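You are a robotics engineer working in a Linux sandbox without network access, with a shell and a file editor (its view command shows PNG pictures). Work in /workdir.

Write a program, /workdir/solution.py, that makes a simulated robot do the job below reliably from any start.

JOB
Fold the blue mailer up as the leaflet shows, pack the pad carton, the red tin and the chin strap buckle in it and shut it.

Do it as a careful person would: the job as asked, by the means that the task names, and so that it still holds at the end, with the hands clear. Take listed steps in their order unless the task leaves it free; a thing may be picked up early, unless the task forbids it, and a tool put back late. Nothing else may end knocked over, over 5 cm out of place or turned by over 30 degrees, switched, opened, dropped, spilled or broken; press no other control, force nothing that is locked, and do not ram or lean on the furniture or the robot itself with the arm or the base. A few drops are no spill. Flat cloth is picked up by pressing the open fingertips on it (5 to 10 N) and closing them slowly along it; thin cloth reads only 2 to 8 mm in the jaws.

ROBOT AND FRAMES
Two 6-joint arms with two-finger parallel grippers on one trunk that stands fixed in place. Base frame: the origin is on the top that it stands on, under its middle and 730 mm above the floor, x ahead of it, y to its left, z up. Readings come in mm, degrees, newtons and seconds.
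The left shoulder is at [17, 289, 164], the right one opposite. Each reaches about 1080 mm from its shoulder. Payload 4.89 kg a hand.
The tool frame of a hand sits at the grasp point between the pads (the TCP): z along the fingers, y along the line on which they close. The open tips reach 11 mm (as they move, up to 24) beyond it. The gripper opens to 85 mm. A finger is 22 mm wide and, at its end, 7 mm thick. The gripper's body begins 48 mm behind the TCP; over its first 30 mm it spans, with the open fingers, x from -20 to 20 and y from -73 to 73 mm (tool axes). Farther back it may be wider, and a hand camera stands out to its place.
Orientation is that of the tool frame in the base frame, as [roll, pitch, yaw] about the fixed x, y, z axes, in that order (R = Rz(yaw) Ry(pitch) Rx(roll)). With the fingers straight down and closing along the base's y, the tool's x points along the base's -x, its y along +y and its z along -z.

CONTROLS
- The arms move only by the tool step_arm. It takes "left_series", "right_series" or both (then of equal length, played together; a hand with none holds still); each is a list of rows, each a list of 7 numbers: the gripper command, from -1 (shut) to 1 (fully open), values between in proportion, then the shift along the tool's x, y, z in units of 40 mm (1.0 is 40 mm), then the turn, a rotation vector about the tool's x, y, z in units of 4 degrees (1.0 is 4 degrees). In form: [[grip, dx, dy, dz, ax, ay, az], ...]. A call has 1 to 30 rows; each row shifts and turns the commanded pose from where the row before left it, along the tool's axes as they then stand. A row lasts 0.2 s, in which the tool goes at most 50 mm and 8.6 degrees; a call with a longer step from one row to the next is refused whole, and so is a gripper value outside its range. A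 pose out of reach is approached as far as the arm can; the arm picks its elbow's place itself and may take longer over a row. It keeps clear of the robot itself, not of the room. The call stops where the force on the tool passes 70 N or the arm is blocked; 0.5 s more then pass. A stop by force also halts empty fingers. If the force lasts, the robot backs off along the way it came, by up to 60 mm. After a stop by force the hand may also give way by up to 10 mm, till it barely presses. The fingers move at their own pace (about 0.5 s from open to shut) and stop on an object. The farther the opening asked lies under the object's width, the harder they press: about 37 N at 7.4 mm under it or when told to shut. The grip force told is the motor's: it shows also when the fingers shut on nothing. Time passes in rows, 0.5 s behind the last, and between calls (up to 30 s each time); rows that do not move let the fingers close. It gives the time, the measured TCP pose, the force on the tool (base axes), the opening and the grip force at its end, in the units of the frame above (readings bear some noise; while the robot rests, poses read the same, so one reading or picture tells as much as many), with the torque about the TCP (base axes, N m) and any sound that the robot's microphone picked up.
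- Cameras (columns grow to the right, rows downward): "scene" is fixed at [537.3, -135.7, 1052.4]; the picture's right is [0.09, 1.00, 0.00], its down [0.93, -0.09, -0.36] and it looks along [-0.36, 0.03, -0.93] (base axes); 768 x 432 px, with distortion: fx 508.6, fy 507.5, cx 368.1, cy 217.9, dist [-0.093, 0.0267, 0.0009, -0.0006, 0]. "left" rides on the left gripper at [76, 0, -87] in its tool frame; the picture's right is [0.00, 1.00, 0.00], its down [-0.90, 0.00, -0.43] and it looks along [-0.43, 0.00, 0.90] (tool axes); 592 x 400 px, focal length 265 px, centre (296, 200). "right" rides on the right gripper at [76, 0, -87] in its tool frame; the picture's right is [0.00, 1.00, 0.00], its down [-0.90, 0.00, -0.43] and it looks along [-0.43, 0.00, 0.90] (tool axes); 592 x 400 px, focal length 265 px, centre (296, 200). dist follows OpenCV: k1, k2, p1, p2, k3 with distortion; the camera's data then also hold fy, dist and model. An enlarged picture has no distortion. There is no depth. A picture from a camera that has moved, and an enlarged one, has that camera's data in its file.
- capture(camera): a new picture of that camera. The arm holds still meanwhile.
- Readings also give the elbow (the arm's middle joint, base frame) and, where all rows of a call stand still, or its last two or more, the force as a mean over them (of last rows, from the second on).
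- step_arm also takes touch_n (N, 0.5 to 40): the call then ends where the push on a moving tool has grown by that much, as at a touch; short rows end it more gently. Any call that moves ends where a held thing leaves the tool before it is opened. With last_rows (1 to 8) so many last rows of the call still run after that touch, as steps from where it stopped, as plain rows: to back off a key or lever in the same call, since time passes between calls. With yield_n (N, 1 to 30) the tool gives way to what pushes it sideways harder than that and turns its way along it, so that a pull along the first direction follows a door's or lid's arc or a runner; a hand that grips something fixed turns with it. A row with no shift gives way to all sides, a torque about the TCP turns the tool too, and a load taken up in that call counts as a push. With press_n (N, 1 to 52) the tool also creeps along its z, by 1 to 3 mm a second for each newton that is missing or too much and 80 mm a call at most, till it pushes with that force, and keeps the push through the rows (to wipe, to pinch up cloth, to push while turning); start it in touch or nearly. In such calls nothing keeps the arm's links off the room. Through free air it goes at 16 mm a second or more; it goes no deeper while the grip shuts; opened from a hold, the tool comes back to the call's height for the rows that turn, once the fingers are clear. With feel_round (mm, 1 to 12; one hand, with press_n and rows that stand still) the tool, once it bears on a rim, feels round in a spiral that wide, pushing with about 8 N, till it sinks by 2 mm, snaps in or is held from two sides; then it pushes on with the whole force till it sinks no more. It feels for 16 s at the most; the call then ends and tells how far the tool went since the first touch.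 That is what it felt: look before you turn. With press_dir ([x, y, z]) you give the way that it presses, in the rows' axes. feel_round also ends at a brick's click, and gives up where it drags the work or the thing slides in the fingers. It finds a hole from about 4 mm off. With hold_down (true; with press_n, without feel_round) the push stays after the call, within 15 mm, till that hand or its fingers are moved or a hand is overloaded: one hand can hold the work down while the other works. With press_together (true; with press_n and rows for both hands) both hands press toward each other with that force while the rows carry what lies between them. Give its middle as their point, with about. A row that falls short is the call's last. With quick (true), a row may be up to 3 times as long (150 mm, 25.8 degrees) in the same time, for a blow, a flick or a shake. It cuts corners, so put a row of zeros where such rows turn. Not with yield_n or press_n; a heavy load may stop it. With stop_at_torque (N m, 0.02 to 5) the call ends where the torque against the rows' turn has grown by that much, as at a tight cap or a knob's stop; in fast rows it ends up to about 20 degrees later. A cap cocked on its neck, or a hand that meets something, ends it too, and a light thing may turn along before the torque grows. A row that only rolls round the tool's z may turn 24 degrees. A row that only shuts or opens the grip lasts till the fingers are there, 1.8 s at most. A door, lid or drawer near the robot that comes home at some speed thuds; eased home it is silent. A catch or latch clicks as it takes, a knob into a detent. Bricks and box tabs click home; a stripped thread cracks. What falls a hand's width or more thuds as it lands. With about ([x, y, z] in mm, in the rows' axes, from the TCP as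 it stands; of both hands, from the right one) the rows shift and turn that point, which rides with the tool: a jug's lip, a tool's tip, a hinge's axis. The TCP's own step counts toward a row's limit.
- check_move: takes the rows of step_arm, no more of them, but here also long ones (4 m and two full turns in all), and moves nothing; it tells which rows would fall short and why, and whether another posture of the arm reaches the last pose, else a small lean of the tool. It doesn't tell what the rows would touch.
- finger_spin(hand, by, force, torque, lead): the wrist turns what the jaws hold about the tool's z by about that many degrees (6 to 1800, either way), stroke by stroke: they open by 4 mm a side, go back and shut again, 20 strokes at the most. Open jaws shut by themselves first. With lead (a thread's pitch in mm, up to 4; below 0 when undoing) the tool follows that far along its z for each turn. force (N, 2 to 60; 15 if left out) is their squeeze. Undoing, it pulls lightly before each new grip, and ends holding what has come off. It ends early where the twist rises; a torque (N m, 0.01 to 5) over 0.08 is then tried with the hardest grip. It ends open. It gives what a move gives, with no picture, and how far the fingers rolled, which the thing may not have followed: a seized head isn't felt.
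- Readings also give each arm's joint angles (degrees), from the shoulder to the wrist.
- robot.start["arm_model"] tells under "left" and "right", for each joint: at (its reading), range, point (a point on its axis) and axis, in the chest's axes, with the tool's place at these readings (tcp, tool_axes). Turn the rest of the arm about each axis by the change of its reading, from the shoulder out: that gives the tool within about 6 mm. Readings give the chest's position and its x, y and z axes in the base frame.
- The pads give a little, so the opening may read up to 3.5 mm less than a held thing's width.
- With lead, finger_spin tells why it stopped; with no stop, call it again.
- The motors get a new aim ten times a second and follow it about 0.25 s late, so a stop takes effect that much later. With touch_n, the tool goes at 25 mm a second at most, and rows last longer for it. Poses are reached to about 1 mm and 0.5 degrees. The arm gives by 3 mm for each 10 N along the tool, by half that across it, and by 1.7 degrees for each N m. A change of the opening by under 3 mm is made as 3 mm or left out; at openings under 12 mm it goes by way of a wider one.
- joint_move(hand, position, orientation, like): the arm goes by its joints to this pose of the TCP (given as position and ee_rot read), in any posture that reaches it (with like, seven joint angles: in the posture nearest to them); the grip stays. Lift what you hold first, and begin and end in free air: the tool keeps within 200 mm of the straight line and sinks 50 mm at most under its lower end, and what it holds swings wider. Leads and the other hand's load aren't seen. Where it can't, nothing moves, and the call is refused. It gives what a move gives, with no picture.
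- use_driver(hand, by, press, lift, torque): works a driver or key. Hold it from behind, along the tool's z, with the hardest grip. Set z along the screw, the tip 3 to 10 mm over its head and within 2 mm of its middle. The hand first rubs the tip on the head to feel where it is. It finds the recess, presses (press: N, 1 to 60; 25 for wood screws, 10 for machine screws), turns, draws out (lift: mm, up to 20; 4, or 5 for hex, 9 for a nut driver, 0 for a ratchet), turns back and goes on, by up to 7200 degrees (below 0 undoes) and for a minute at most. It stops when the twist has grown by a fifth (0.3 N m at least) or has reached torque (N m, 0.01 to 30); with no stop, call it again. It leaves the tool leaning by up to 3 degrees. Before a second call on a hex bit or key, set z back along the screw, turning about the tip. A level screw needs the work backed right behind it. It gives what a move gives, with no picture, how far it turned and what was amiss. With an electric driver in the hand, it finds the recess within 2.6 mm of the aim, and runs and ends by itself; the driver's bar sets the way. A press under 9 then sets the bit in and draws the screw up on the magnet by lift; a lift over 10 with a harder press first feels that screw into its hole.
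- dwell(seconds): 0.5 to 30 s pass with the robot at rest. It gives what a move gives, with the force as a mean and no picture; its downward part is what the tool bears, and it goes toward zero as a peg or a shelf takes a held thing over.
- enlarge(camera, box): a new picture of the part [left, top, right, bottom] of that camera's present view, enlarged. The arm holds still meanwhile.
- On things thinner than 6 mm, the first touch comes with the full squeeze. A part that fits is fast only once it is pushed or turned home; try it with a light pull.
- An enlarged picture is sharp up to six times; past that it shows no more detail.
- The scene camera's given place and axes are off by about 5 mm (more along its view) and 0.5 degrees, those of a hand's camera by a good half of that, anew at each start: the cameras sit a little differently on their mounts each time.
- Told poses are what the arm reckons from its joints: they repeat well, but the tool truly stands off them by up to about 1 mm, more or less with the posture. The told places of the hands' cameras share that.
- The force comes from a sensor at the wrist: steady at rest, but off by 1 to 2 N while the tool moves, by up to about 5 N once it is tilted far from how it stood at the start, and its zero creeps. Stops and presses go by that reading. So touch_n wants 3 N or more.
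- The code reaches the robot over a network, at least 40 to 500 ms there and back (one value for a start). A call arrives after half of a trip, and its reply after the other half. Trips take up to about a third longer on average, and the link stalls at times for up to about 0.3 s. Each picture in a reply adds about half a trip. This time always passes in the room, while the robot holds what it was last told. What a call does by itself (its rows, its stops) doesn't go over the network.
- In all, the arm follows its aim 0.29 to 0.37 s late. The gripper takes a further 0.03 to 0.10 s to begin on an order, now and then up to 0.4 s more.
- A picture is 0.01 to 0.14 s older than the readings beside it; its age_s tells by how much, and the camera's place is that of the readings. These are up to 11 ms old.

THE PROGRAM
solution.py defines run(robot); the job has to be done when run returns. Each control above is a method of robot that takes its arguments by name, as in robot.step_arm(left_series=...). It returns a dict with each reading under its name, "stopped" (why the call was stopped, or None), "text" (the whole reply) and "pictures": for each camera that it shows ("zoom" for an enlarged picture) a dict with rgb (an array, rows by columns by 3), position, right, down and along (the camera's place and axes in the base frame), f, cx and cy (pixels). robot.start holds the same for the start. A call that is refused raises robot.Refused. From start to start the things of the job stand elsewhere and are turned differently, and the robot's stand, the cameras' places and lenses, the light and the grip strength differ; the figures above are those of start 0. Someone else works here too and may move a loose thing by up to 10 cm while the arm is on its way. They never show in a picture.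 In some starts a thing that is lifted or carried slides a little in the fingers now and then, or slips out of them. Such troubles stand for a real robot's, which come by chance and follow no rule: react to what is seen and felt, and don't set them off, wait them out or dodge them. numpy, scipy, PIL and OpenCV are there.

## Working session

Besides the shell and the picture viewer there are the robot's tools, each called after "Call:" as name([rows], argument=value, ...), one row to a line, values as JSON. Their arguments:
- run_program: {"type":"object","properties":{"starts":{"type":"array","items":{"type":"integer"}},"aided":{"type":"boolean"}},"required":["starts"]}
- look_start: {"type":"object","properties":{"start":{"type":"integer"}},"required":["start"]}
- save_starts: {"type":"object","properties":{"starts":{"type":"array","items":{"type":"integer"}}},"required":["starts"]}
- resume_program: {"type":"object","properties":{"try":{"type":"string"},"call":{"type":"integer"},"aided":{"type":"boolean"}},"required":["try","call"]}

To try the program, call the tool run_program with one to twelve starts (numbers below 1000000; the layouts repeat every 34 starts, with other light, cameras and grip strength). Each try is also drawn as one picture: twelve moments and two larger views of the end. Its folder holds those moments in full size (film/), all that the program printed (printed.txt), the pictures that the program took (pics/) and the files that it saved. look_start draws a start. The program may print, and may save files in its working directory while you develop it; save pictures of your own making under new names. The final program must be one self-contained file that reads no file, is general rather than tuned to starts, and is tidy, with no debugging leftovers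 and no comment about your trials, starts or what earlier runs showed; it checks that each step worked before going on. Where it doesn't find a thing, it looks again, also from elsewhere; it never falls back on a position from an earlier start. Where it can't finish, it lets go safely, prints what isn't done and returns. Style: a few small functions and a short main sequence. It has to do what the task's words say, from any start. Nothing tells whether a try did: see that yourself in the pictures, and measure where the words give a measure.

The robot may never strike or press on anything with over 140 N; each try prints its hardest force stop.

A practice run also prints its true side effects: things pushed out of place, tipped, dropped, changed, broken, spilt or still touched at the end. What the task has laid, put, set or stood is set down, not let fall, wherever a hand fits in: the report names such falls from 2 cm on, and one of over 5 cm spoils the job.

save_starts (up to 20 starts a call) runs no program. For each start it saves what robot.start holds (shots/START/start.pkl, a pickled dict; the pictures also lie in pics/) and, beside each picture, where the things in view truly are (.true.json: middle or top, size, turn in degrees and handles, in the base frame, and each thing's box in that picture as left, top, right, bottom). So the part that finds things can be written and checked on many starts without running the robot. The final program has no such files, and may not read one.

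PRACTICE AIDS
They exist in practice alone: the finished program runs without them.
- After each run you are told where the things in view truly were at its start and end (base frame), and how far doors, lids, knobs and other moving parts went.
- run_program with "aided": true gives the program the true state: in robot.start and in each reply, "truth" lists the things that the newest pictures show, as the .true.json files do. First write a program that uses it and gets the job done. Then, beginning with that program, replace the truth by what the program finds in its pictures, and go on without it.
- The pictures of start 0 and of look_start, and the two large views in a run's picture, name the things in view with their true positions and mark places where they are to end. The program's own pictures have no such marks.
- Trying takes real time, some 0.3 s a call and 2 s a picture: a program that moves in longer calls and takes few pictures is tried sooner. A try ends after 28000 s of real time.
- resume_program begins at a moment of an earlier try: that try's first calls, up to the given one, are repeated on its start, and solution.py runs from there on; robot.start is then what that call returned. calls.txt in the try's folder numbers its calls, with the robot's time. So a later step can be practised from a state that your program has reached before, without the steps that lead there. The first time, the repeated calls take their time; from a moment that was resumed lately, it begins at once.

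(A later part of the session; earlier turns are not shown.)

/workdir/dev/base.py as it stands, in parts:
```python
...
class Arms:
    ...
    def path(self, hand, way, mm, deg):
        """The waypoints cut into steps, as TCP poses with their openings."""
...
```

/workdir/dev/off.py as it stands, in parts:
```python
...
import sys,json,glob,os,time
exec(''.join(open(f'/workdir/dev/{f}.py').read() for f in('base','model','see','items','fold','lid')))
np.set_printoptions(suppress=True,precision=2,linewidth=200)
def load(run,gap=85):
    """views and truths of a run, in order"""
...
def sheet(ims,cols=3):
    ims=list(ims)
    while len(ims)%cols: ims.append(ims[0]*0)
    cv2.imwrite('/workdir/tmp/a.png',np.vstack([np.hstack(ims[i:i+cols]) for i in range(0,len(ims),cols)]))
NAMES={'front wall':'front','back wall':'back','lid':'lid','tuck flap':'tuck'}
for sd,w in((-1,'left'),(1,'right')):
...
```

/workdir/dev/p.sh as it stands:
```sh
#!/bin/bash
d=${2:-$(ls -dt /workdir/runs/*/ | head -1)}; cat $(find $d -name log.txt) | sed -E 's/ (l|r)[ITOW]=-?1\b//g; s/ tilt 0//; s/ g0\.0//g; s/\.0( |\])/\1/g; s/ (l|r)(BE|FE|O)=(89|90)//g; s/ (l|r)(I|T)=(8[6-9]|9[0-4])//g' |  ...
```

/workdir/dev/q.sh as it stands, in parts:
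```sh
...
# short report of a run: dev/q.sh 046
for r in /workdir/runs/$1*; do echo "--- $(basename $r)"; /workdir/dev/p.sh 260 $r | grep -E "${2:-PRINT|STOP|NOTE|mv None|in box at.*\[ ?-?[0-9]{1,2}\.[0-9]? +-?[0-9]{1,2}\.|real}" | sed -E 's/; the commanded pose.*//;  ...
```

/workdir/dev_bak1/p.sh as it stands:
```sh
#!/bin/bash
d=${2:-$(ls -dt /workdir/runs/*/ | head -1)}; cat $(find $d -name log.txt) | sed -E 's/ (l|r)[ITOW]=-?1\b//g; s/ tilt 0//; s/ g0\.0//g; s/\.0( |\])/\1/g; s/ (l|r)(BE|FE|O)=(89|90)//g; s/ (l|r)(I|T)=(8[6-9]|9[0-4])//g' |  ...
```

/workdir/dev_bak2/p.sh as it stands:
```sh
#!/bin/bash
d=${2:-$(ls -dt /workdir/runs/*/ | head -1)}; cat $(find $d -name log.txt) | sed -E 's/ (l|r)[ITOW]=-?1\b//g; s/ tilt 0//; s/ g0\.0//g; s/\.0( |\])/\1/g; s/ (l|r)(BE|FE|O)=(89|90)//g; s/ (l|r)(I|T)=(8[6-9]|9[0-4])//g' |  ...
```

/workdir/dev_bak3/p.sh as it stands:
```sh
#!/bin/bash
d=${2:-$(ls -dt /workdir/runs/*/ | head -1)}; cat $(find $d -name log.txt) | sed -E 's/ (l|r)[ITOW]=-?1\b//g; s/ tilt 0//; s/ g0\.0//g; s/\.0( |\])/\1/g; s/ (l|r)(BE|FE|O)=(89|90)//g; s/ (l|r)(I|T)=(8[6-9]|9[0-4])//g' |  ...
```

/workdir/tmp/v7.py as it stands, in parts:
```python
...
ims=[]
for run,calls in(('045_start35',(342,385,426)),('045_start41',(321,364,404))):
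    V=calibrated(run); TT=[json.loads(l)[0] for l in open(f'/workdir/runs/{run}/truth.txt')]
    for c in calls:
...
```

```bash
cd /workdir; F='s/; the commanded pose.*//; s/\(the readings are from after the stop\)//; s/ tuck flap/ tk/g'; dev/p.sh 200 runs/046_start46 | grep "CHECK" | tail -1; dev/p.sh 200 runs/046_start71 | grep "CHECK" | tail -1; for s in 68 70 76; do echo "--- $s"; dev/p.sh 260 runs/046_start$s | sed -E "$F" | awk '/== packing the chin/{f=1} f' | head -$([ $s = 68 ] && echo 26 || echo 18) | cut -c1-200; done; echo --- 72;  dev/p.sh 260 runs/046_start72 | sed -E "$F" | awk '/== rolling/{f=1} f' | head -16 | cut -c1-220
```

```text
#462 CHECK r t=1042 mv 39 0.53/137 err [-31.9 20.9] 0.3 front=90:24/25 lid=90:23/23 | M[244 37 2] -88 B=90 lT=95 lW=78 lid=16 rW=90 tuck flap=70
#451 CHECK r t=1062 mv 27.2 0.92/136 err [0.6 0.9] -0.2 front=90:25/27 lid=90:23/23 | M[251 -64 2] -83 B=91 lW=89 lid=89 rW=89
--- 68
== packing the chin strap buckle
hold chin strap buckle [162. 297.   0. 331.  25.] 37 [199. 160.   0. 301.  25.]
  find chin strap buckle 0.71 [164 294] 151.0
  MOVED 340 chin strap buckle [161.0, 295.0, 8] -29 -> [150.0, 355.0, 8] -22 0
  MOVED 341 chin strap buckle [150.0, 355.0, 8] -22 -> [142.0, 392.0, 8] -22 0
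#342 gripped 0.1 t=793 l[-374.6 -12.6 9] F[-0.2 0.4 -1.6] g21.1 | M[282 -63 2] -74 lI=95 lT=84
   in box at [-375.3  -12.9] -135.2848473731874
hold chin strap buckle [164. 294.   0. 331.  25.] 37 [199. 160.   0. 301.  25.]
  find chin strap buckle -0 [-116   14] -20.0
#353 LOOK r t=825 mv 1.9 0.92/117 err [-1.2 -0.8] 0 | M[282 -63 2] -74 B=89
  find chin strap buckle 0.42 [139 394] 154.0
   in box at [-479.2  -10. ] -132.01579474225719
hold chin strap buckle [139. 394.   0. 154. -45.] 37 [199. 140.   0. 184. -45.]
  find chin strap buckle 0.49 [144 393] 152.5
  NOTE 378 left hand out of reach, approached as far as the arm can: row 3 (row 3: the arm would meet the robot's body; short by 5 mm and 0 degrees)
PRINT Interrupted: a pose is out of reach
  NOTE 379 left hand out of reach, approached as far as the arm can: row 1 (row 1: the arm would meet the robot's body; short by 4 mm and 0 degrees)
PRINT Drawing the left hand back: a pose is out of reach
  NOTE 381 left hand out of reach, approached as far as the arm can: row 5 (row 5: the arm would meet the robot's body; short by 22 mm and 6 degrees)
PRINT Drawing the left hand back: a pose is out of reach
#385 LOOK r t=890 mv 0.4 0.93/118 err [-0.9 -0.7] 0 | M[282 -63 2] -74 B=89
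  find chin strap buckle 0.42 [139 393] 157.0
   in box at [-478.2  -10.4] -129.0458753762374
hold chin strap buckle [139. 393.   0. 157. -45.] 37 [199. 140.   0. 187. -45.]
  find chin strap buckle 0.49 [144 393] 152.5
  NOTE 410 left hand out of reach, approached as far as the arm can: row 2 (row 2: the arm would meet the robot's body; short by 5 mm and 0 degrees)
--- 70
== packing the chin strap buckle
hold chin strap buckle [ 91.  263.    0.  257.5  25. ] 37 [223.  140.    0.  257.5  25. ]
  find chin strap buckle 0.69 [ 89 264] 79.0
#309 gripped 41.1 t=734 l[-381.1 -117.7 10] F[1.6 -0.4 -0.8] g37.1 | M[319 -60 2] -72
  MOVED 310 chin strap buckle [89.0, 265.0, 12] 79 -> [223.0, 141.0, 35] 78 1
  MOVED 311 chin strap buckle [223.0, 141.0, 35] 78 -> [223.0, 140.0, 24] 78 1
  MOVED 312 chin strap buckle [223.0, 140.0, 24] 78 -> [223.0, 140.0, 8] 78 1
   set [222.7 139.9   6.5] 37.1
  find chin strap buckle 0.69 [222. 137.] 76.0
   in box at [-218.8  -30.3] 147.9362690549301
hold chin strap buckle [222. 137.   0.  76.  15.] 37 None
  find chin strap buckle 0.71 [224. 140.] 79.0
#323 gripped 40.7 t=761 l[-220.2 -27.5 7.6] F[0.6 -0.1 0] g36.8 | M[319 -60 2] -72 B=89 F=89 lid=-1
  MOVED 324 chin strap buckle [224.0, 141.0, 13] 79 -> [285.0, -63.0, 107] -162 0
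  MOVED 325 chin strap buckle [285.0, -63.0, 107] -162 -> [306.0, -56.0, 40] -162 0
  MOVED 326 chin strap buckle [306.0, -56.0, 40] -162 -> [306.0, -56.0, 28] -162 0
  MOVED 327 chin strap buckle [306.0, -56.0, 28] -162 -> [306.0, -56.0, 12] -162 0
   set [307.7 -56.4   7.5] 36.8
--- 76
== packing the chin strap buckle
hold chin strap buckle [168.  241.    0.  194.5 -35. ] 37 [245.  140.    0.  224.5 -35. ]
  find chin strap buckle 0.7 [167. 241.] 14.5
#348 gripped 30.9 t=832 l[-339.8 -51.1 10.5] F[-1.1 -0.3 -2.9] g36.7 | M[322 -65 2] -72
  MOVED 349 chin strap buckle [168.0, 241.0, 11] -165 -> [246.0, 141.0, 33] -135 3
  MOVED 350 chin strap buckle [246.0, 141.0, 33] -135 -> [246.0, 141.0, 21] -135 3
  MOVED 351 chin strap buckle [246.0, 141.0, 21] -135 -> [246.0, 141.0, 9] -135 3
   set [245.8 140.1  10.4] 36.7
  find chin strap buckle 0.66 [247. 142.] 44.5
   in box at [-220.5   -6.7] 116.18499724941029
hold chin strap buckle [247.  142.    0.   44.5  15. ] 37 None
  find chin strap buckle 0.71 [246. 141.] 44.5
#362 gripped 30.8 t=861 l[-219.8 -7.8 7.9] F[0 -1.5 -1.8] g36.7 | M[322 -65 2] -72 B=89 F=89 lid=-1
  MOVED 363 chin strap buckle [246.0, 142.0, 12] -135 -> [262.0, 48.0, 125] 18 0
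  MOVED 364 chin strap buckle [262.0, 48.0, 125] 18 -> [312.0, -59.0, 38] 18 0
  MOVED 365 chin strap buckle [312.0, -59.0, 38] 18 -> [311.0, -59.0, 27] 18 0
  MOVED 366 chin strap buckle [311.0, -59.0, 27] 18 -> [312.0, -59.0, 11] 18 0
   set [312.7 -59.2   7.6] 36.7
--- 72
== rolling a side wall in
#204 gripped t=513 r[27.6 -58.4 35.2] F[-0.4 -0.4 0.6] g2.8 | M[322 -59 2] -71 B=74 F=86 lBE=84 lFE=84 rBE=83 rFE=84
  MOVED 205 blue mailer [322.0, -59.0, 2] -71 -> [326.0, -71.0, 87] -71 62
  MOVED 207 blue mailer [326.0, -71.0, 87] -71 -> [322.0, -60.0, 2] -71 0
#210 LOOK l t=531 mv 2.6 0.71/266 err [0.1 -1.5] -0.2 | M[322 -60 2] -71 B=75 F=86 lBE=83 lFE=84 rBE=83 rFE=84
#217 LOOK l t=546 mv 0.5 0.71/277 err [0.4 -2.3] -0.2 | M[322 -59 2] -71 B=85 F=86 lFE=83 rBE=83 rFE=84
  HEARD 227 click, click
#227 rolled t=579 l[-91.1 1.5 9.6] F[-7.9 -1.2 23.8] g9.2 | M[323 -59 2] -71 B=87 F=86 lI=100 lT=81 rBE=83 rFE=84
  MOVED 229 blue mailer [323.0, -59.0, 2] -71 -> [324.0, -56.0, 13] -71 6
  MOVED 230 blue mailer [324.0, -56.0, 13] -71 -> [324.0, -60.0, 5] -72 3
#231 ridge t=588 l[-88.8 -0.3 64.1] F[-6.7 0.8 7] g9.6 | M[324 -61 4] -72 tilt 2 F=88 lI=100 lT=81 rBE=83 rFE=84
  MOVED 232 blue mailer [324.0, -61.0, 4] -72 -> [324.0, -55.0, 17] -71 8
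  MOVED 233 blue mailer [324.0, -55.0, 17] -71 -> [317.0, -51.0, 13] -71 6
  STOP 233 stopped in row 3 (left hand): the held thing left the tool
  MOVED 234 blue mailer [317.0, -51.0, 13] -71 -> [319.0, -54.0, 5] -71 3
PRINT Stopped: stopped in row 3 (left hand): the held thing left the tool
```

```bash
cd /workdir; F='s/; the commanded pose.*//; s/\(the readings are from after the stop\)//; s/ tuck flap/ tk/g'; for s in 70 76; do echo "--- $s"; dev/p.sh 260 runs/046_start$s | sed -E "$F" | awk '/== packing the chin/{f=1} f' | tail -n +19 | head -12 | cut -c1-200; done; echo --- 72;  dev/p.sh 260 runs/046_start72 | sed -E "$F" | grep -v "^  find" | head -34 | cut -c1-190; echo; for s in 46 68 70 71 73 74 76; do dev/p.sh 260 runs/046_start$s | grep "rolled\|ridge t\|HEARD" | sed -E 's/\| M.*//; s/ t=[0-9]+//; s/#[0-9]+ //; s/HEARD [0-9]+//' | tr '\n' ';' | cut -c1-400; echo; done
```

```text
--- 70
#332 LOOK l t=779 mv 0.6 0.85/128 err [-0.1 -1.4] -0.1 | M[319 -60 2] -72 B=89 lid=-1
  find chin strap buckle 0.36 [308.9 -56.4] 14.5
#335 LOOK r t=784 mv 3.3 0.78/118 err [-0.3 0.8] 0.5 | M[319 -60 2] -72 B=89 lid=-1
  find chin strap buckle 0.4 [ 287 -140] 107.5
   in box at [ 66.5 -55.7] 178.9977833197247
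hold chin strap buckle [ 287.  -140.     0.   197.5   25. ] 67 [ 283.  -300.     0.   107.5   25. ]
  find chin strap buckle 0.37 [ 298 -135] 107.5
#361 LOOK r t=838 mv 0.6 0.81/114 err [-0.1 0.4] 0.6 | M[319 -60 2] -72 B=89 lid=-1
  find chin strap buckle 0.36 [293 -53] 20.5
  NOTE 394 right hand out of reach, approached as far as the arm can: row 11 (row 11: joint 6 at its end (1 is at the shoulder); short by 4 mm and 1 degrees)
PRINT Stopped: a pose is out of reach. Not done: packing the chin strap buckle, folding a wing, folding the tuck, folding a wing, shutting the lid
046_start70
--- 76
#371 LOOK l t=880 mv 0.9 0.85/150 err [0.9 0] 0.6 | M[322 -65 2] -72 B=89 lid=-1
  find chin strap buckle 0.28 [299.9 -76. ] 116.5
#374 LOOK r t=886 mv 2.1 0.81/151 err [0.1 -1.2] 0.3 | M[322 -65 2] -72 B=89 lid=-1
  find chin strap buckle 0.46 [367  75] 109.0
   in box at [-120.    86.9] -179.2816778019665
hold chin strap buckle [367.  75.   0. 289. -35.] 37 [265. 140.   0. 229. -35.]
  find chin strap buckle 0.33 [287  11] 17.5
  MOVED 398 blue mailer [322.0, -65.0, 2] -72 -> [292.0, -94.0, 2] -50 0
  MOVED 398 pad carton [335.0, -118.0, 12] -163 -> [325.0, -140.0, 12] -140 0
  MOVED 398 red tin [326.0, -6.0, 12] -174 -> [273.0, -40.0, 12] -151 0
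  MOVED 398 chin strap buckle [311.0, -58.0, 11] 18 -> [279.0, -94.0, 11] 40 0
#402 LOOK r t=952 mv None 0.11/115 err [30.1 27.8] -21.7 | M[292 -94 2] -50 B=90 lW=2 lid=2
--- 72
== finding the things
survey 0.7422024188415022 1571 [231.7  55.6   0. ] 78.02469133023577 [-1.4 -3.3 -5.  -0.2  0.1  0.1] [-1.4  0.9  1.2 -0.1  0.2  0.2]
== clearing the way
== raising the front wall
#23 LOOK r t=60 mv 4.7 0.64/287 err [-0.4 2.8] 0.3 | M[232 57 2] 78 
#33 pry t=84 r[-27 -79.7 62.8] F[-3.3 -5.1 10.6] | M[232 57 2] 78 F=80
  NOTE 38 left hand out of reach, approached as far as the arm can: row 2 (row 2: the arm would meet the robot's body; short by 0 mm and 0 degrees)
PRINT Interrupted: a pose is out of reach
  NOTE 39 left hand out of reach, approached as far as the arm can: row 1 (row 1: the arm would meet the robot's body; short by 4 mm and 0 degrees)
PRINT Drawing the left hand back: a pose is out of reach
#47 CHECK r t=115 mv 3.4 0.48/281 err [-0.6 0.6] -0.3 front=79:0/42 fe=-14:2/12 fe=-9:1/11 | M[230 58 2] 79 F=38
#49 CHECK r t=117 mv 2.1 0.62/261 err [-0.4 2.5] -0.2 front=93:11/43 fe=-2:6/7 | M[230 58 2] 79 F=38
#51 LOOK r t=119 mv 2.3 0.47/288 err [-0.9 0.5] -0.3 | M[230 58 2] 79 F=38
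#57 LOOK r t=139 mv 2.3 0.41/288 err [-0.4 2.6] -0.3 | M[230 58 2] 79 F=38
#67 pry t=163 r[-26.6 -32.6 33.5] F[-0.7 -8.7 4.1] | M[230 58 2] 78 F=140 lFE=-8 rFE=-8
  NOTE 72 left hand out of reach, approached as far as the arm can: row 2 (row 2: the arm would meet the robot's body; short by 0 mm and 0 degrees)
PRINT Interrupted: a pose is out of reach
  NOTE 73 left hand out of reach, approached as far as the arm can: row 1 (row 1: the arm would meet the robot's body; short by 5 mm and 0 degrees)
PRINT Drawing the left hand back: a pose is out of reach
#81 CHECK r t=193 mv 5.6 0.69/259 err [-0.4 2.8] -0 front=72:37/46 fe=-3:8/11 fe=-4:5/10 | M[225 59 2] 79 F=71 lFE=-1 rFE=-1
#83 CHECK r t=195 mv 0.3 0.67/277 err [-0.4 2.9] 0.1 front=72:37/46 fe=-2:8/11 fe=-5:5/11 | M[225 59 2] 79 F=71 lFE=-1 rFE=-1
#85 LOOK r t=197 mv 2.8 0.41/286 err [-0 0.8] -0.2 | M[225 59 2] 79 F=71 lFE=-1 rFE=-1
#91 LOOK r t=217 mv None 0.08/316 err [-0 0.8] -0.2 | M[225 59 2] 79 F=71 rFE=-1
#93 LOOK r t=219 mv 3.2 0.41/288 err [0 3.5] 0 | M[225 59 2] 79 F=71 rFE=-1
  MOVED 103 blue mailer [225.0, 59.0, 2] 79 -> [215.0, 61.0, 2] 78 0
  STOP 103 stopped in row 3 (left hand): the force on the tool passed its limit at 80 N 
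PRINT Interrupted: stopped in row 3 (left hand): the force on the tool passed its limit at 80 N 
  STOP 104 stopped in row 1 (left hand): the force on the tool passed its limit at 70 N 
PRINT Drawing the left hand back: stopped in row 1 (left hand): the force on the tool passed its limit at 70 N 
  NOTE 106 left hand out of reach, approached as far as the arm can: row 5 (row 5: the arm would meet the other arm; short by 28 mm and 3 degrees)
PRINT Drawing the left hand back: a pose is out of reach
  MOVED 108 blue mailer [213.0, 63.0, 2] 74 -> [197.0, 74.0, 2] 75 0
#113 CHECK r t=267 mv 39.9 0.62/231 err [0.4 3.2] -0.3 front=78:34/38 fe=-1:5/6 fe=-5:0/4 | M[197 74 2] 75 F=78 lFE=-1 rFE=-1
== raising the back wall

   click, click;rolled l[-89.7 1 24.9] F[-9.2 -3.8 40] g9.6 ;ridge l[-88.1 1 65.2] F[-0.2 1.2 18.5] ;   click, click;rolled r[90.5 1.2 22.5] F[3.1 -6.5 37.6] g9.6 ;ridge r[88.2 -0.4 65.7] F[-0.8 -5.8 18.1] ;

rolled l[-88.6 0.6 27.4] F[-6.3 -4.3 40.9] g13.6 ;ridge l[-89.4 0.2 67.2] F[-4.2 -1.5 16.8] ;ridge l[-88 -21.9 66.6] F[-6.4 -3.4 27.7] ;ridge l[-85.8 14.9 65.6] F[1.5 -3.7 28.5] ;   click, click;rolled l[-89.5 0.9 22.2] F[-6 -2.5 36.6] g9.7 ;ridge l[-88.6 0.5 65.5] F[-2.8 0.5 18.1] ;   click, click;rolled r[91.1 0.9 25.1] F[0.9 -9.7 40.2] g9.7 ;ridge r[88.6 -0.1 65.1] F[-1.7 -2.7 16.9] ;

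   click, click;rolled l[-89.9 1 18.2] F[-7.4 0.2 31.9] g9.1 ;ridge l[-88.1 0 65.7] F[-2.2 -0 17.2] ;   click, click;rolled r[90.8 1.4 26.3] F[3.1 -9.3 40.8] g9.6 ;ridge r[88.4 0.6 64.9] F[-1.8 -3.2 16.3] ;

   click, click;rolled l[-90.5 1.9 16.3] F[-7.9 -0.1 30.8] g9.5 ;ridge l[-87.9 0.1 65.8] F[-2.6 -0.7 18.2] ;rolled r[88.7 0.2 27] F[-4.5 -11 42.7] g17.7 ;ridge r[89.8 1.2 65.7] F[-0.7 -3.1 17.6] ;ridge r[89 -21.4 65.4] F[0.3 -5.5 28.1] ;ridge r[88.5 15.1 65.5] F[1.2 -8.6 29] ;   click, click;rolled r[91.2 1.7 15.5] F[2.4 -2.9 29] g9.5 ;ridge r[88.6 -1.2 65.3] F[-0.8 -3.2 18.3] ;

   click, click;rolled l[-89.9 0.9 26.3] F[-8.6 -5.2 39.2] g9.6 ;ridge l[-88.3 0.6 65.1] F[-2.6 -1.7 18] ;   click, click;rolled r[90.2 -0.2 27] F[0.5 -10.6 40.9] g9.6 ;ridge r[89 0 65.4] F[0.3 -2.3 18.8] ;   thud, thud;

   click, click;rolled l[-90.1 0.4 25.8] F[-9.2 -4.8 40.9] g9.5 ;ridge l[-87.6 1.2 64.9] F[-3.2 0.5 18.3] ;   click, click;rolled r[91.1 0.9 18.1] F[3.4 -3.4 31] g9.2 ;ridge r[88.2 -0.1 64.6] F[-0.3 -1.1 16.6] ;   thud;

   click, click;rolled l[-90.3 0 26.6] F[-8.9 -6.7 44.4] g9.5 ;ridge l[-87.8 1.1 65.4] F[-3.3 -1.8 17.3] ;rolled r[88.1 -0.2 28.2] F[-5.5 -13.6 40.3] g17.1 ;ridge r[90 1.9 65.5] F[0.7 -0.4 19] ;ridge r[88.5 -21.6 65.8] F[1.3 -6.6 26.2] ;ridge r[88.7 15.9 65.9] F[1 -7.7 28.2] ;   click, click;rolled r[90.6 0.7 25.5] F[1.6 -10.2 39.1] g9.5 ;ridge r[88.7 0.7 65.5] F[-0 0.6 16.2] ;
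```

```bash
cd /workdir; cat > tmp/v8.py <<'E'
import sys; sys.path[:0]=['/workdir/dev']
from off import *
ims=[]
for run,calls in(('046_start70',(332,)),('046_start76',(371,)),('045_start41',(300,))):
    V,M=load(run); TT=[json.loads(l)[0] for l in open(f'/workdir/runs/{run}/truth.txt')]
    for c in calls:
        v=V[TT.index(c)]; im=cv2.imread(v.file); crop=lambda a:cv2.resize(a[60:260,130:400],None,fx=2,fy=2,interpolation=cv2.INTER_CUBIC)
        ims+=[crop(im),crop(np.uint8(np.dstack([v.black*255,v.orange*255,v.red*255])))]
sheet(ims[::2]+ims[1::2],3)
E
python3 tmp/v8.py; grep -h "find chin" -B1 runs/04[56]*/log.txt | grep -A1 "LOOK l" | grep find
```

```text
  find chin strap buckle 0.32 [252.5 -68.4] 19.0
  find chin strap buckle 0.56 [271.9 -62. ] 16.0
  find chin strap buckle 0.5 [309.4 -61.1] 14.5
  find chin strap buckle 0.53 [267.5 -56.9] 16.0
  find chin strap buckle 0.36 [308.9 -56.4] 14.5
  find chin strap buckle 0.59 [270.1 -56.6] 17.5
  find chin strap buckle 0.43 [273.5 -57.4] 17.5
  find chin strap buckle 0.43 [264.2 -59.3] 16.0
  find chin strap buckle 0.28 [299.9 -76. ] 116.5
```

View /workdir/tmp/a.png

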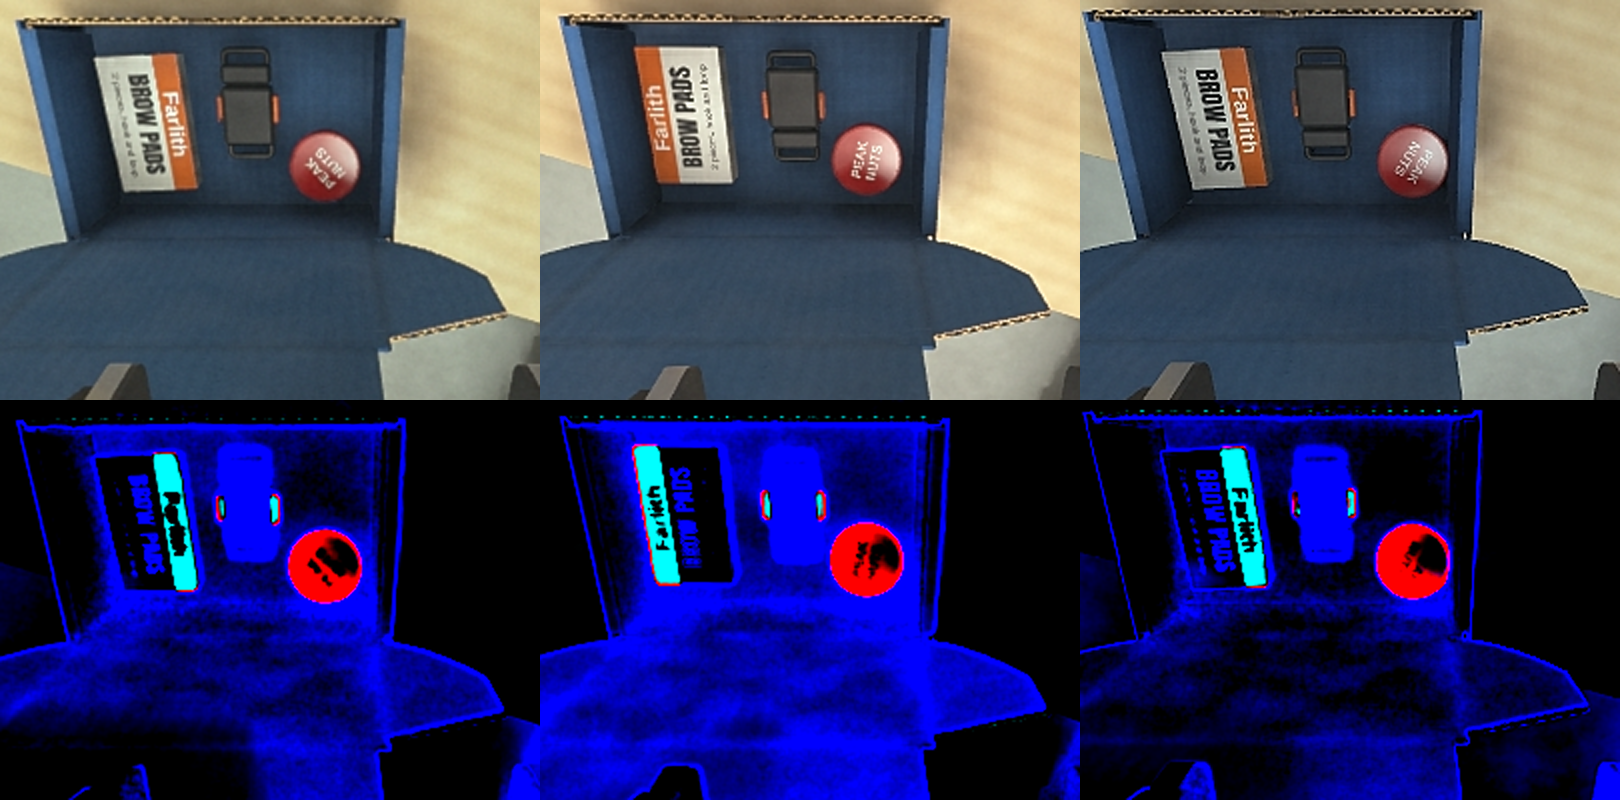

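```bash
cd /workdir; ls dev runs | head -80; wc -l dev/*.py; cat dev/b.sh; cat dev/base.py
```

```text
dev:
b.sh
base.py
dbg.py
dry.py
e10.py
e5.py
e6.py
e7.py
e8.py
e9.py
fold.py
items.py
kin.py
lid.py
main.py
model.py
off.py
old
p.sh
q.sh
see.py
sweep.py
tile.py

runs:
002_start1
004_start20
004_start28
005_start28
006_start28
007_start28
008_start28
009_start28
010_start28
011_start28
012_start28
013_start0
014_start0
015_start0
016_start0
017_start0
018_start0
019_start0
020_start0
021_start0
022_start0
023_start0
024_start0
025_start0
026_start0
027_start0
028_start0
029_start0
030_start0
031_start0
032_start0
033_start0
034_start0
035_start0
036_start0
037_start0
038_start0
039_start0
040_start0
041_start35
041_start39
041_start41
041_start46
041_start53
041_start65
042_start0
043_start35
043_start41
043_start46
043_start53
044_start35
044_start41
044_start46
044_start53
  167 dev/base.py
   70 dev/dbg.py
   86 dev/dry.py
   39 dev/e10.py
   17 dev/e5.py
   20 dev/e6.py
    6 dev/e7.py
   26 dev/e8.py
   17 dev/e9.py
  296 dev/fold.py
  324 dev/items.py
   38 dev/kin.py
   69 dev/lid.py
   71 dev/main.py
   63 dev/model.py
   37 dev/off.py
  250 dev/see.py
   16 dev/sweep.py
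   14 dev/tile.py
 1626 total
#!/bin/bash
cd /workdir/dev; cat base.py model.py see.py items.py fold.py lid.py dbg.py $1.py > /workdir/solution.py; python3 -m py_compile /workdir/solution.py
import re

import numpy as np
import cv2
from scipy.optimize import least_squares, minimize
from scipy.spatial.distance import cdist
from scipy.spatial.transform import Rotation

A = np.array
X, Y, Z = np.eye(3)
HANDS = ('left', 'right')
HIGH = 250
DOWN = np.diag([-1., 1., -1.])
SIGN = {'left': 1, 'right': -1}
SHOULDER = {hand: A([60., 420 * sign, 164]) for hand, sign in SIGN.items()}


class Failed(Exception):
    """A step did not work."""


def unit(v):
    return A(v, float) / np.linalg.norm(v)


def rot(axis, deg):
    return Rotation.from_rotvec(unit(axis) * np.radians(deg)).as_matrix()


def cos(deg):
    return np.cos(np.radians(deg))


def sin(deg):
    return np.sin(np.radians(deg))


def tool(z, x):
    """Tool axes with the fingers along z and the camera towards x."""
    z = unit(z)
    x = unit(x - z * np.dot(x, z))
    return np.column_stack([x, np.cross(z, x), z])


def lean(towards, deg, camera):
    """Fingers down, camera as given, then the hand tilted to one side."""
    return rot(np.cross(Z, towards), deg) @ tool(-Z, camera)


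def tip_length(gap):
    """How far the fingertips reach beyond the TCP at this opening."""
    return np.sqrt(57.5 ** 2 - (gap / 2 - 5.7) ** 2) - 33


def other(hand):
    return HANDS[hand == 'left']


def bearing(hand, tip, R):
    """The direction of the arm's plane, in degrees."""
    x, y, _ = tip - 260 * R[:, 2] - SHOULDER[hand]
    return np.degrees(np.arctan2(y, x) + SIGN[hand] * np.arcsin(min(134 / np.hypot(x, y), 1)))


def wrap(angle, middle=0):
    return (angle - middle + 180) % 360 - 180 + middle


def split(hand, tip, R):
    """Tilt vector and spin of the tool, the spin within the wrist's range."""
    axis = np.cross(-Z, R[:, 2])
    tilt = axis / max(np.linalg.norm(axis), 1e-9) * np.arccos(np.clip(-R[2, 2], -1, 1))
    x = Rotation.from_rotvec(-tilt).apply(R[:, 0])
    spin = wrap(np.degrees(np.arctan2(-x[1], -x[0])), bearing(hand, tip, R))
    return A([tilt[0], tilt[1], np.radians(spin)])


def join(angles):
    return (Rotation.from_rotvec([*angles[:2], 0]) * Rotation.from_rotvec([0, 0, angles[2]])).as_matrix() @ DOWN


class Arms:
    """Moves the hands along waypoints (fingertip position, axes, opening)."""

    def __init__(self, robot):
        self.robot = robot
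        self.now = robot.start
        self.gap = {h: min(self.opening(h), 85) for h in HANDS}
        self.aim = {h: self.tcp(h) for h in HANDS}
        self.pressed, self.gripping, self.laden, self.clicks = set(), set(), set(), 0
        self.mount = {h: np.zeros(6) for h in HANDS}

    def tcp(self, hand):
        R = Rotation.from_euler('xyz', self.now[hand + '_ee_rot'], degrees=True).as_matrix()
        return A(self.now[hand + '_position'], float), R

    def tip(self, hand):
        p, R = self.tcp(hand)
        return p + R[:, 2] * tip_length(self.opening(hand))

    def opening(self, hand):
        return self.now[hand + '_finger_gap']

    def here(self, hand, shift=(0, 0, 0), gap=None):
        """The waypoint last aimed at, shifted or with another opening."""
        p, R = self.aim[hand]
        return p + R[:, 2] * tip_length(self.gap[hand]) + shift, R, self.gap[hand] if gap is None else gap

    def path(self, hand, way, mm, deg):
        """The waypoints cut into steps, as TCP poses with their openings."""
        p, R = self.aim[hand]
        steps = []
        for tip, R1, gap in way:
            tip0 = p + R[:, 2] * tip_length(gap)
            a0, a1 = split(hand, tip0, R), split(hand, tip, R1)
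            turn = np.degrees(np.linalg.norm(a1 - a0))
            n = int(max(np.linalg.norm(tip - tip0) / mm, turn / deg) - 1e-3) + 1
            for t in np.arange(1, n + 1) / n:
                R = join(a0 + (a1 - a0) * t)
                p = tip0 + (tip - tip0) * t - R[:, 2] * tip_length(gap)
                steps.append((p, R, gap))
        return steps

    def rows(self, hand, steps):
        rows = []
        for q, Q, gap in steps:
            p, R = self.aim[hand]
            turn = Rotation.from_matrix(R.T @ Q).as_rotvec(degrees=True)
            rows.append([float(v) for v in (gap / 42.5 - 1, *R.T @ (q - p) / 40, *turn / 4)])
            self.aim[hand], self.gap[hand] = (q, Q), gap
        return rows

    def sync(self, *hands):
        self.aim.update({h: self.tcp(h) for h in hands})

    def move(self, ways, mm=42, deg=7.5, **options):
        """Plays the ways of one or both hands; a stop that was not asked for fails."""
        paths = {h: self.path(h, way, mm, deg) for h, way in ways.items()}
        n = max(map(len, paths.values()))
        for i in range(0, n, 30):
            series = {h + '_series': self.rows(h, (path + path[-1:] * n)[i:min(i + 30, n)]) for h, path in paths.items()}
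            self.now = self.robot.step_arm(**series, **options)
            self.clicks += str(self.now.get('heard')).count('click')
            stopped = self.now['stopped'] or ('out of reach' in self.now['text'] and 'a pose is out of reach')
            if stopped or 'press_n' in options:
                self.sync(*ways)
            if stopped and 'left the tool' in stopped and ('press_n' in options or all(self.gap[h] for h in ways)):
                row = i + int(re.search(r'row (\d+)', stopped).group(1)) - 1
                rest = {h: [(p + R[:, 2] * tip_length(gap), R, gap) for p, R, gap in path[row:] or path[-1:]]
                        for h, path in paths.items()}
                return self.move(rest, mm, deg, **options)
            if stopped and 'as was asked' in stopped:
                return True
            if stopped:
                raise Failed(stopped)
        return False

    def go(self, hand, *way, **options):
        return self.move({hand: way}, **options)

    def press(self, hand, direction, newtons, *way, **options):
        along = self.aim[hand][1].T @ unit(direction)
        self.pressed.add(hand)
        return self.go(hand, *way, press_n=newtons, press_dir=along.tolist(), **options)

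    def wait(self, seconds):
        self.now = self.robot.dwell(seconds=seconds)
```

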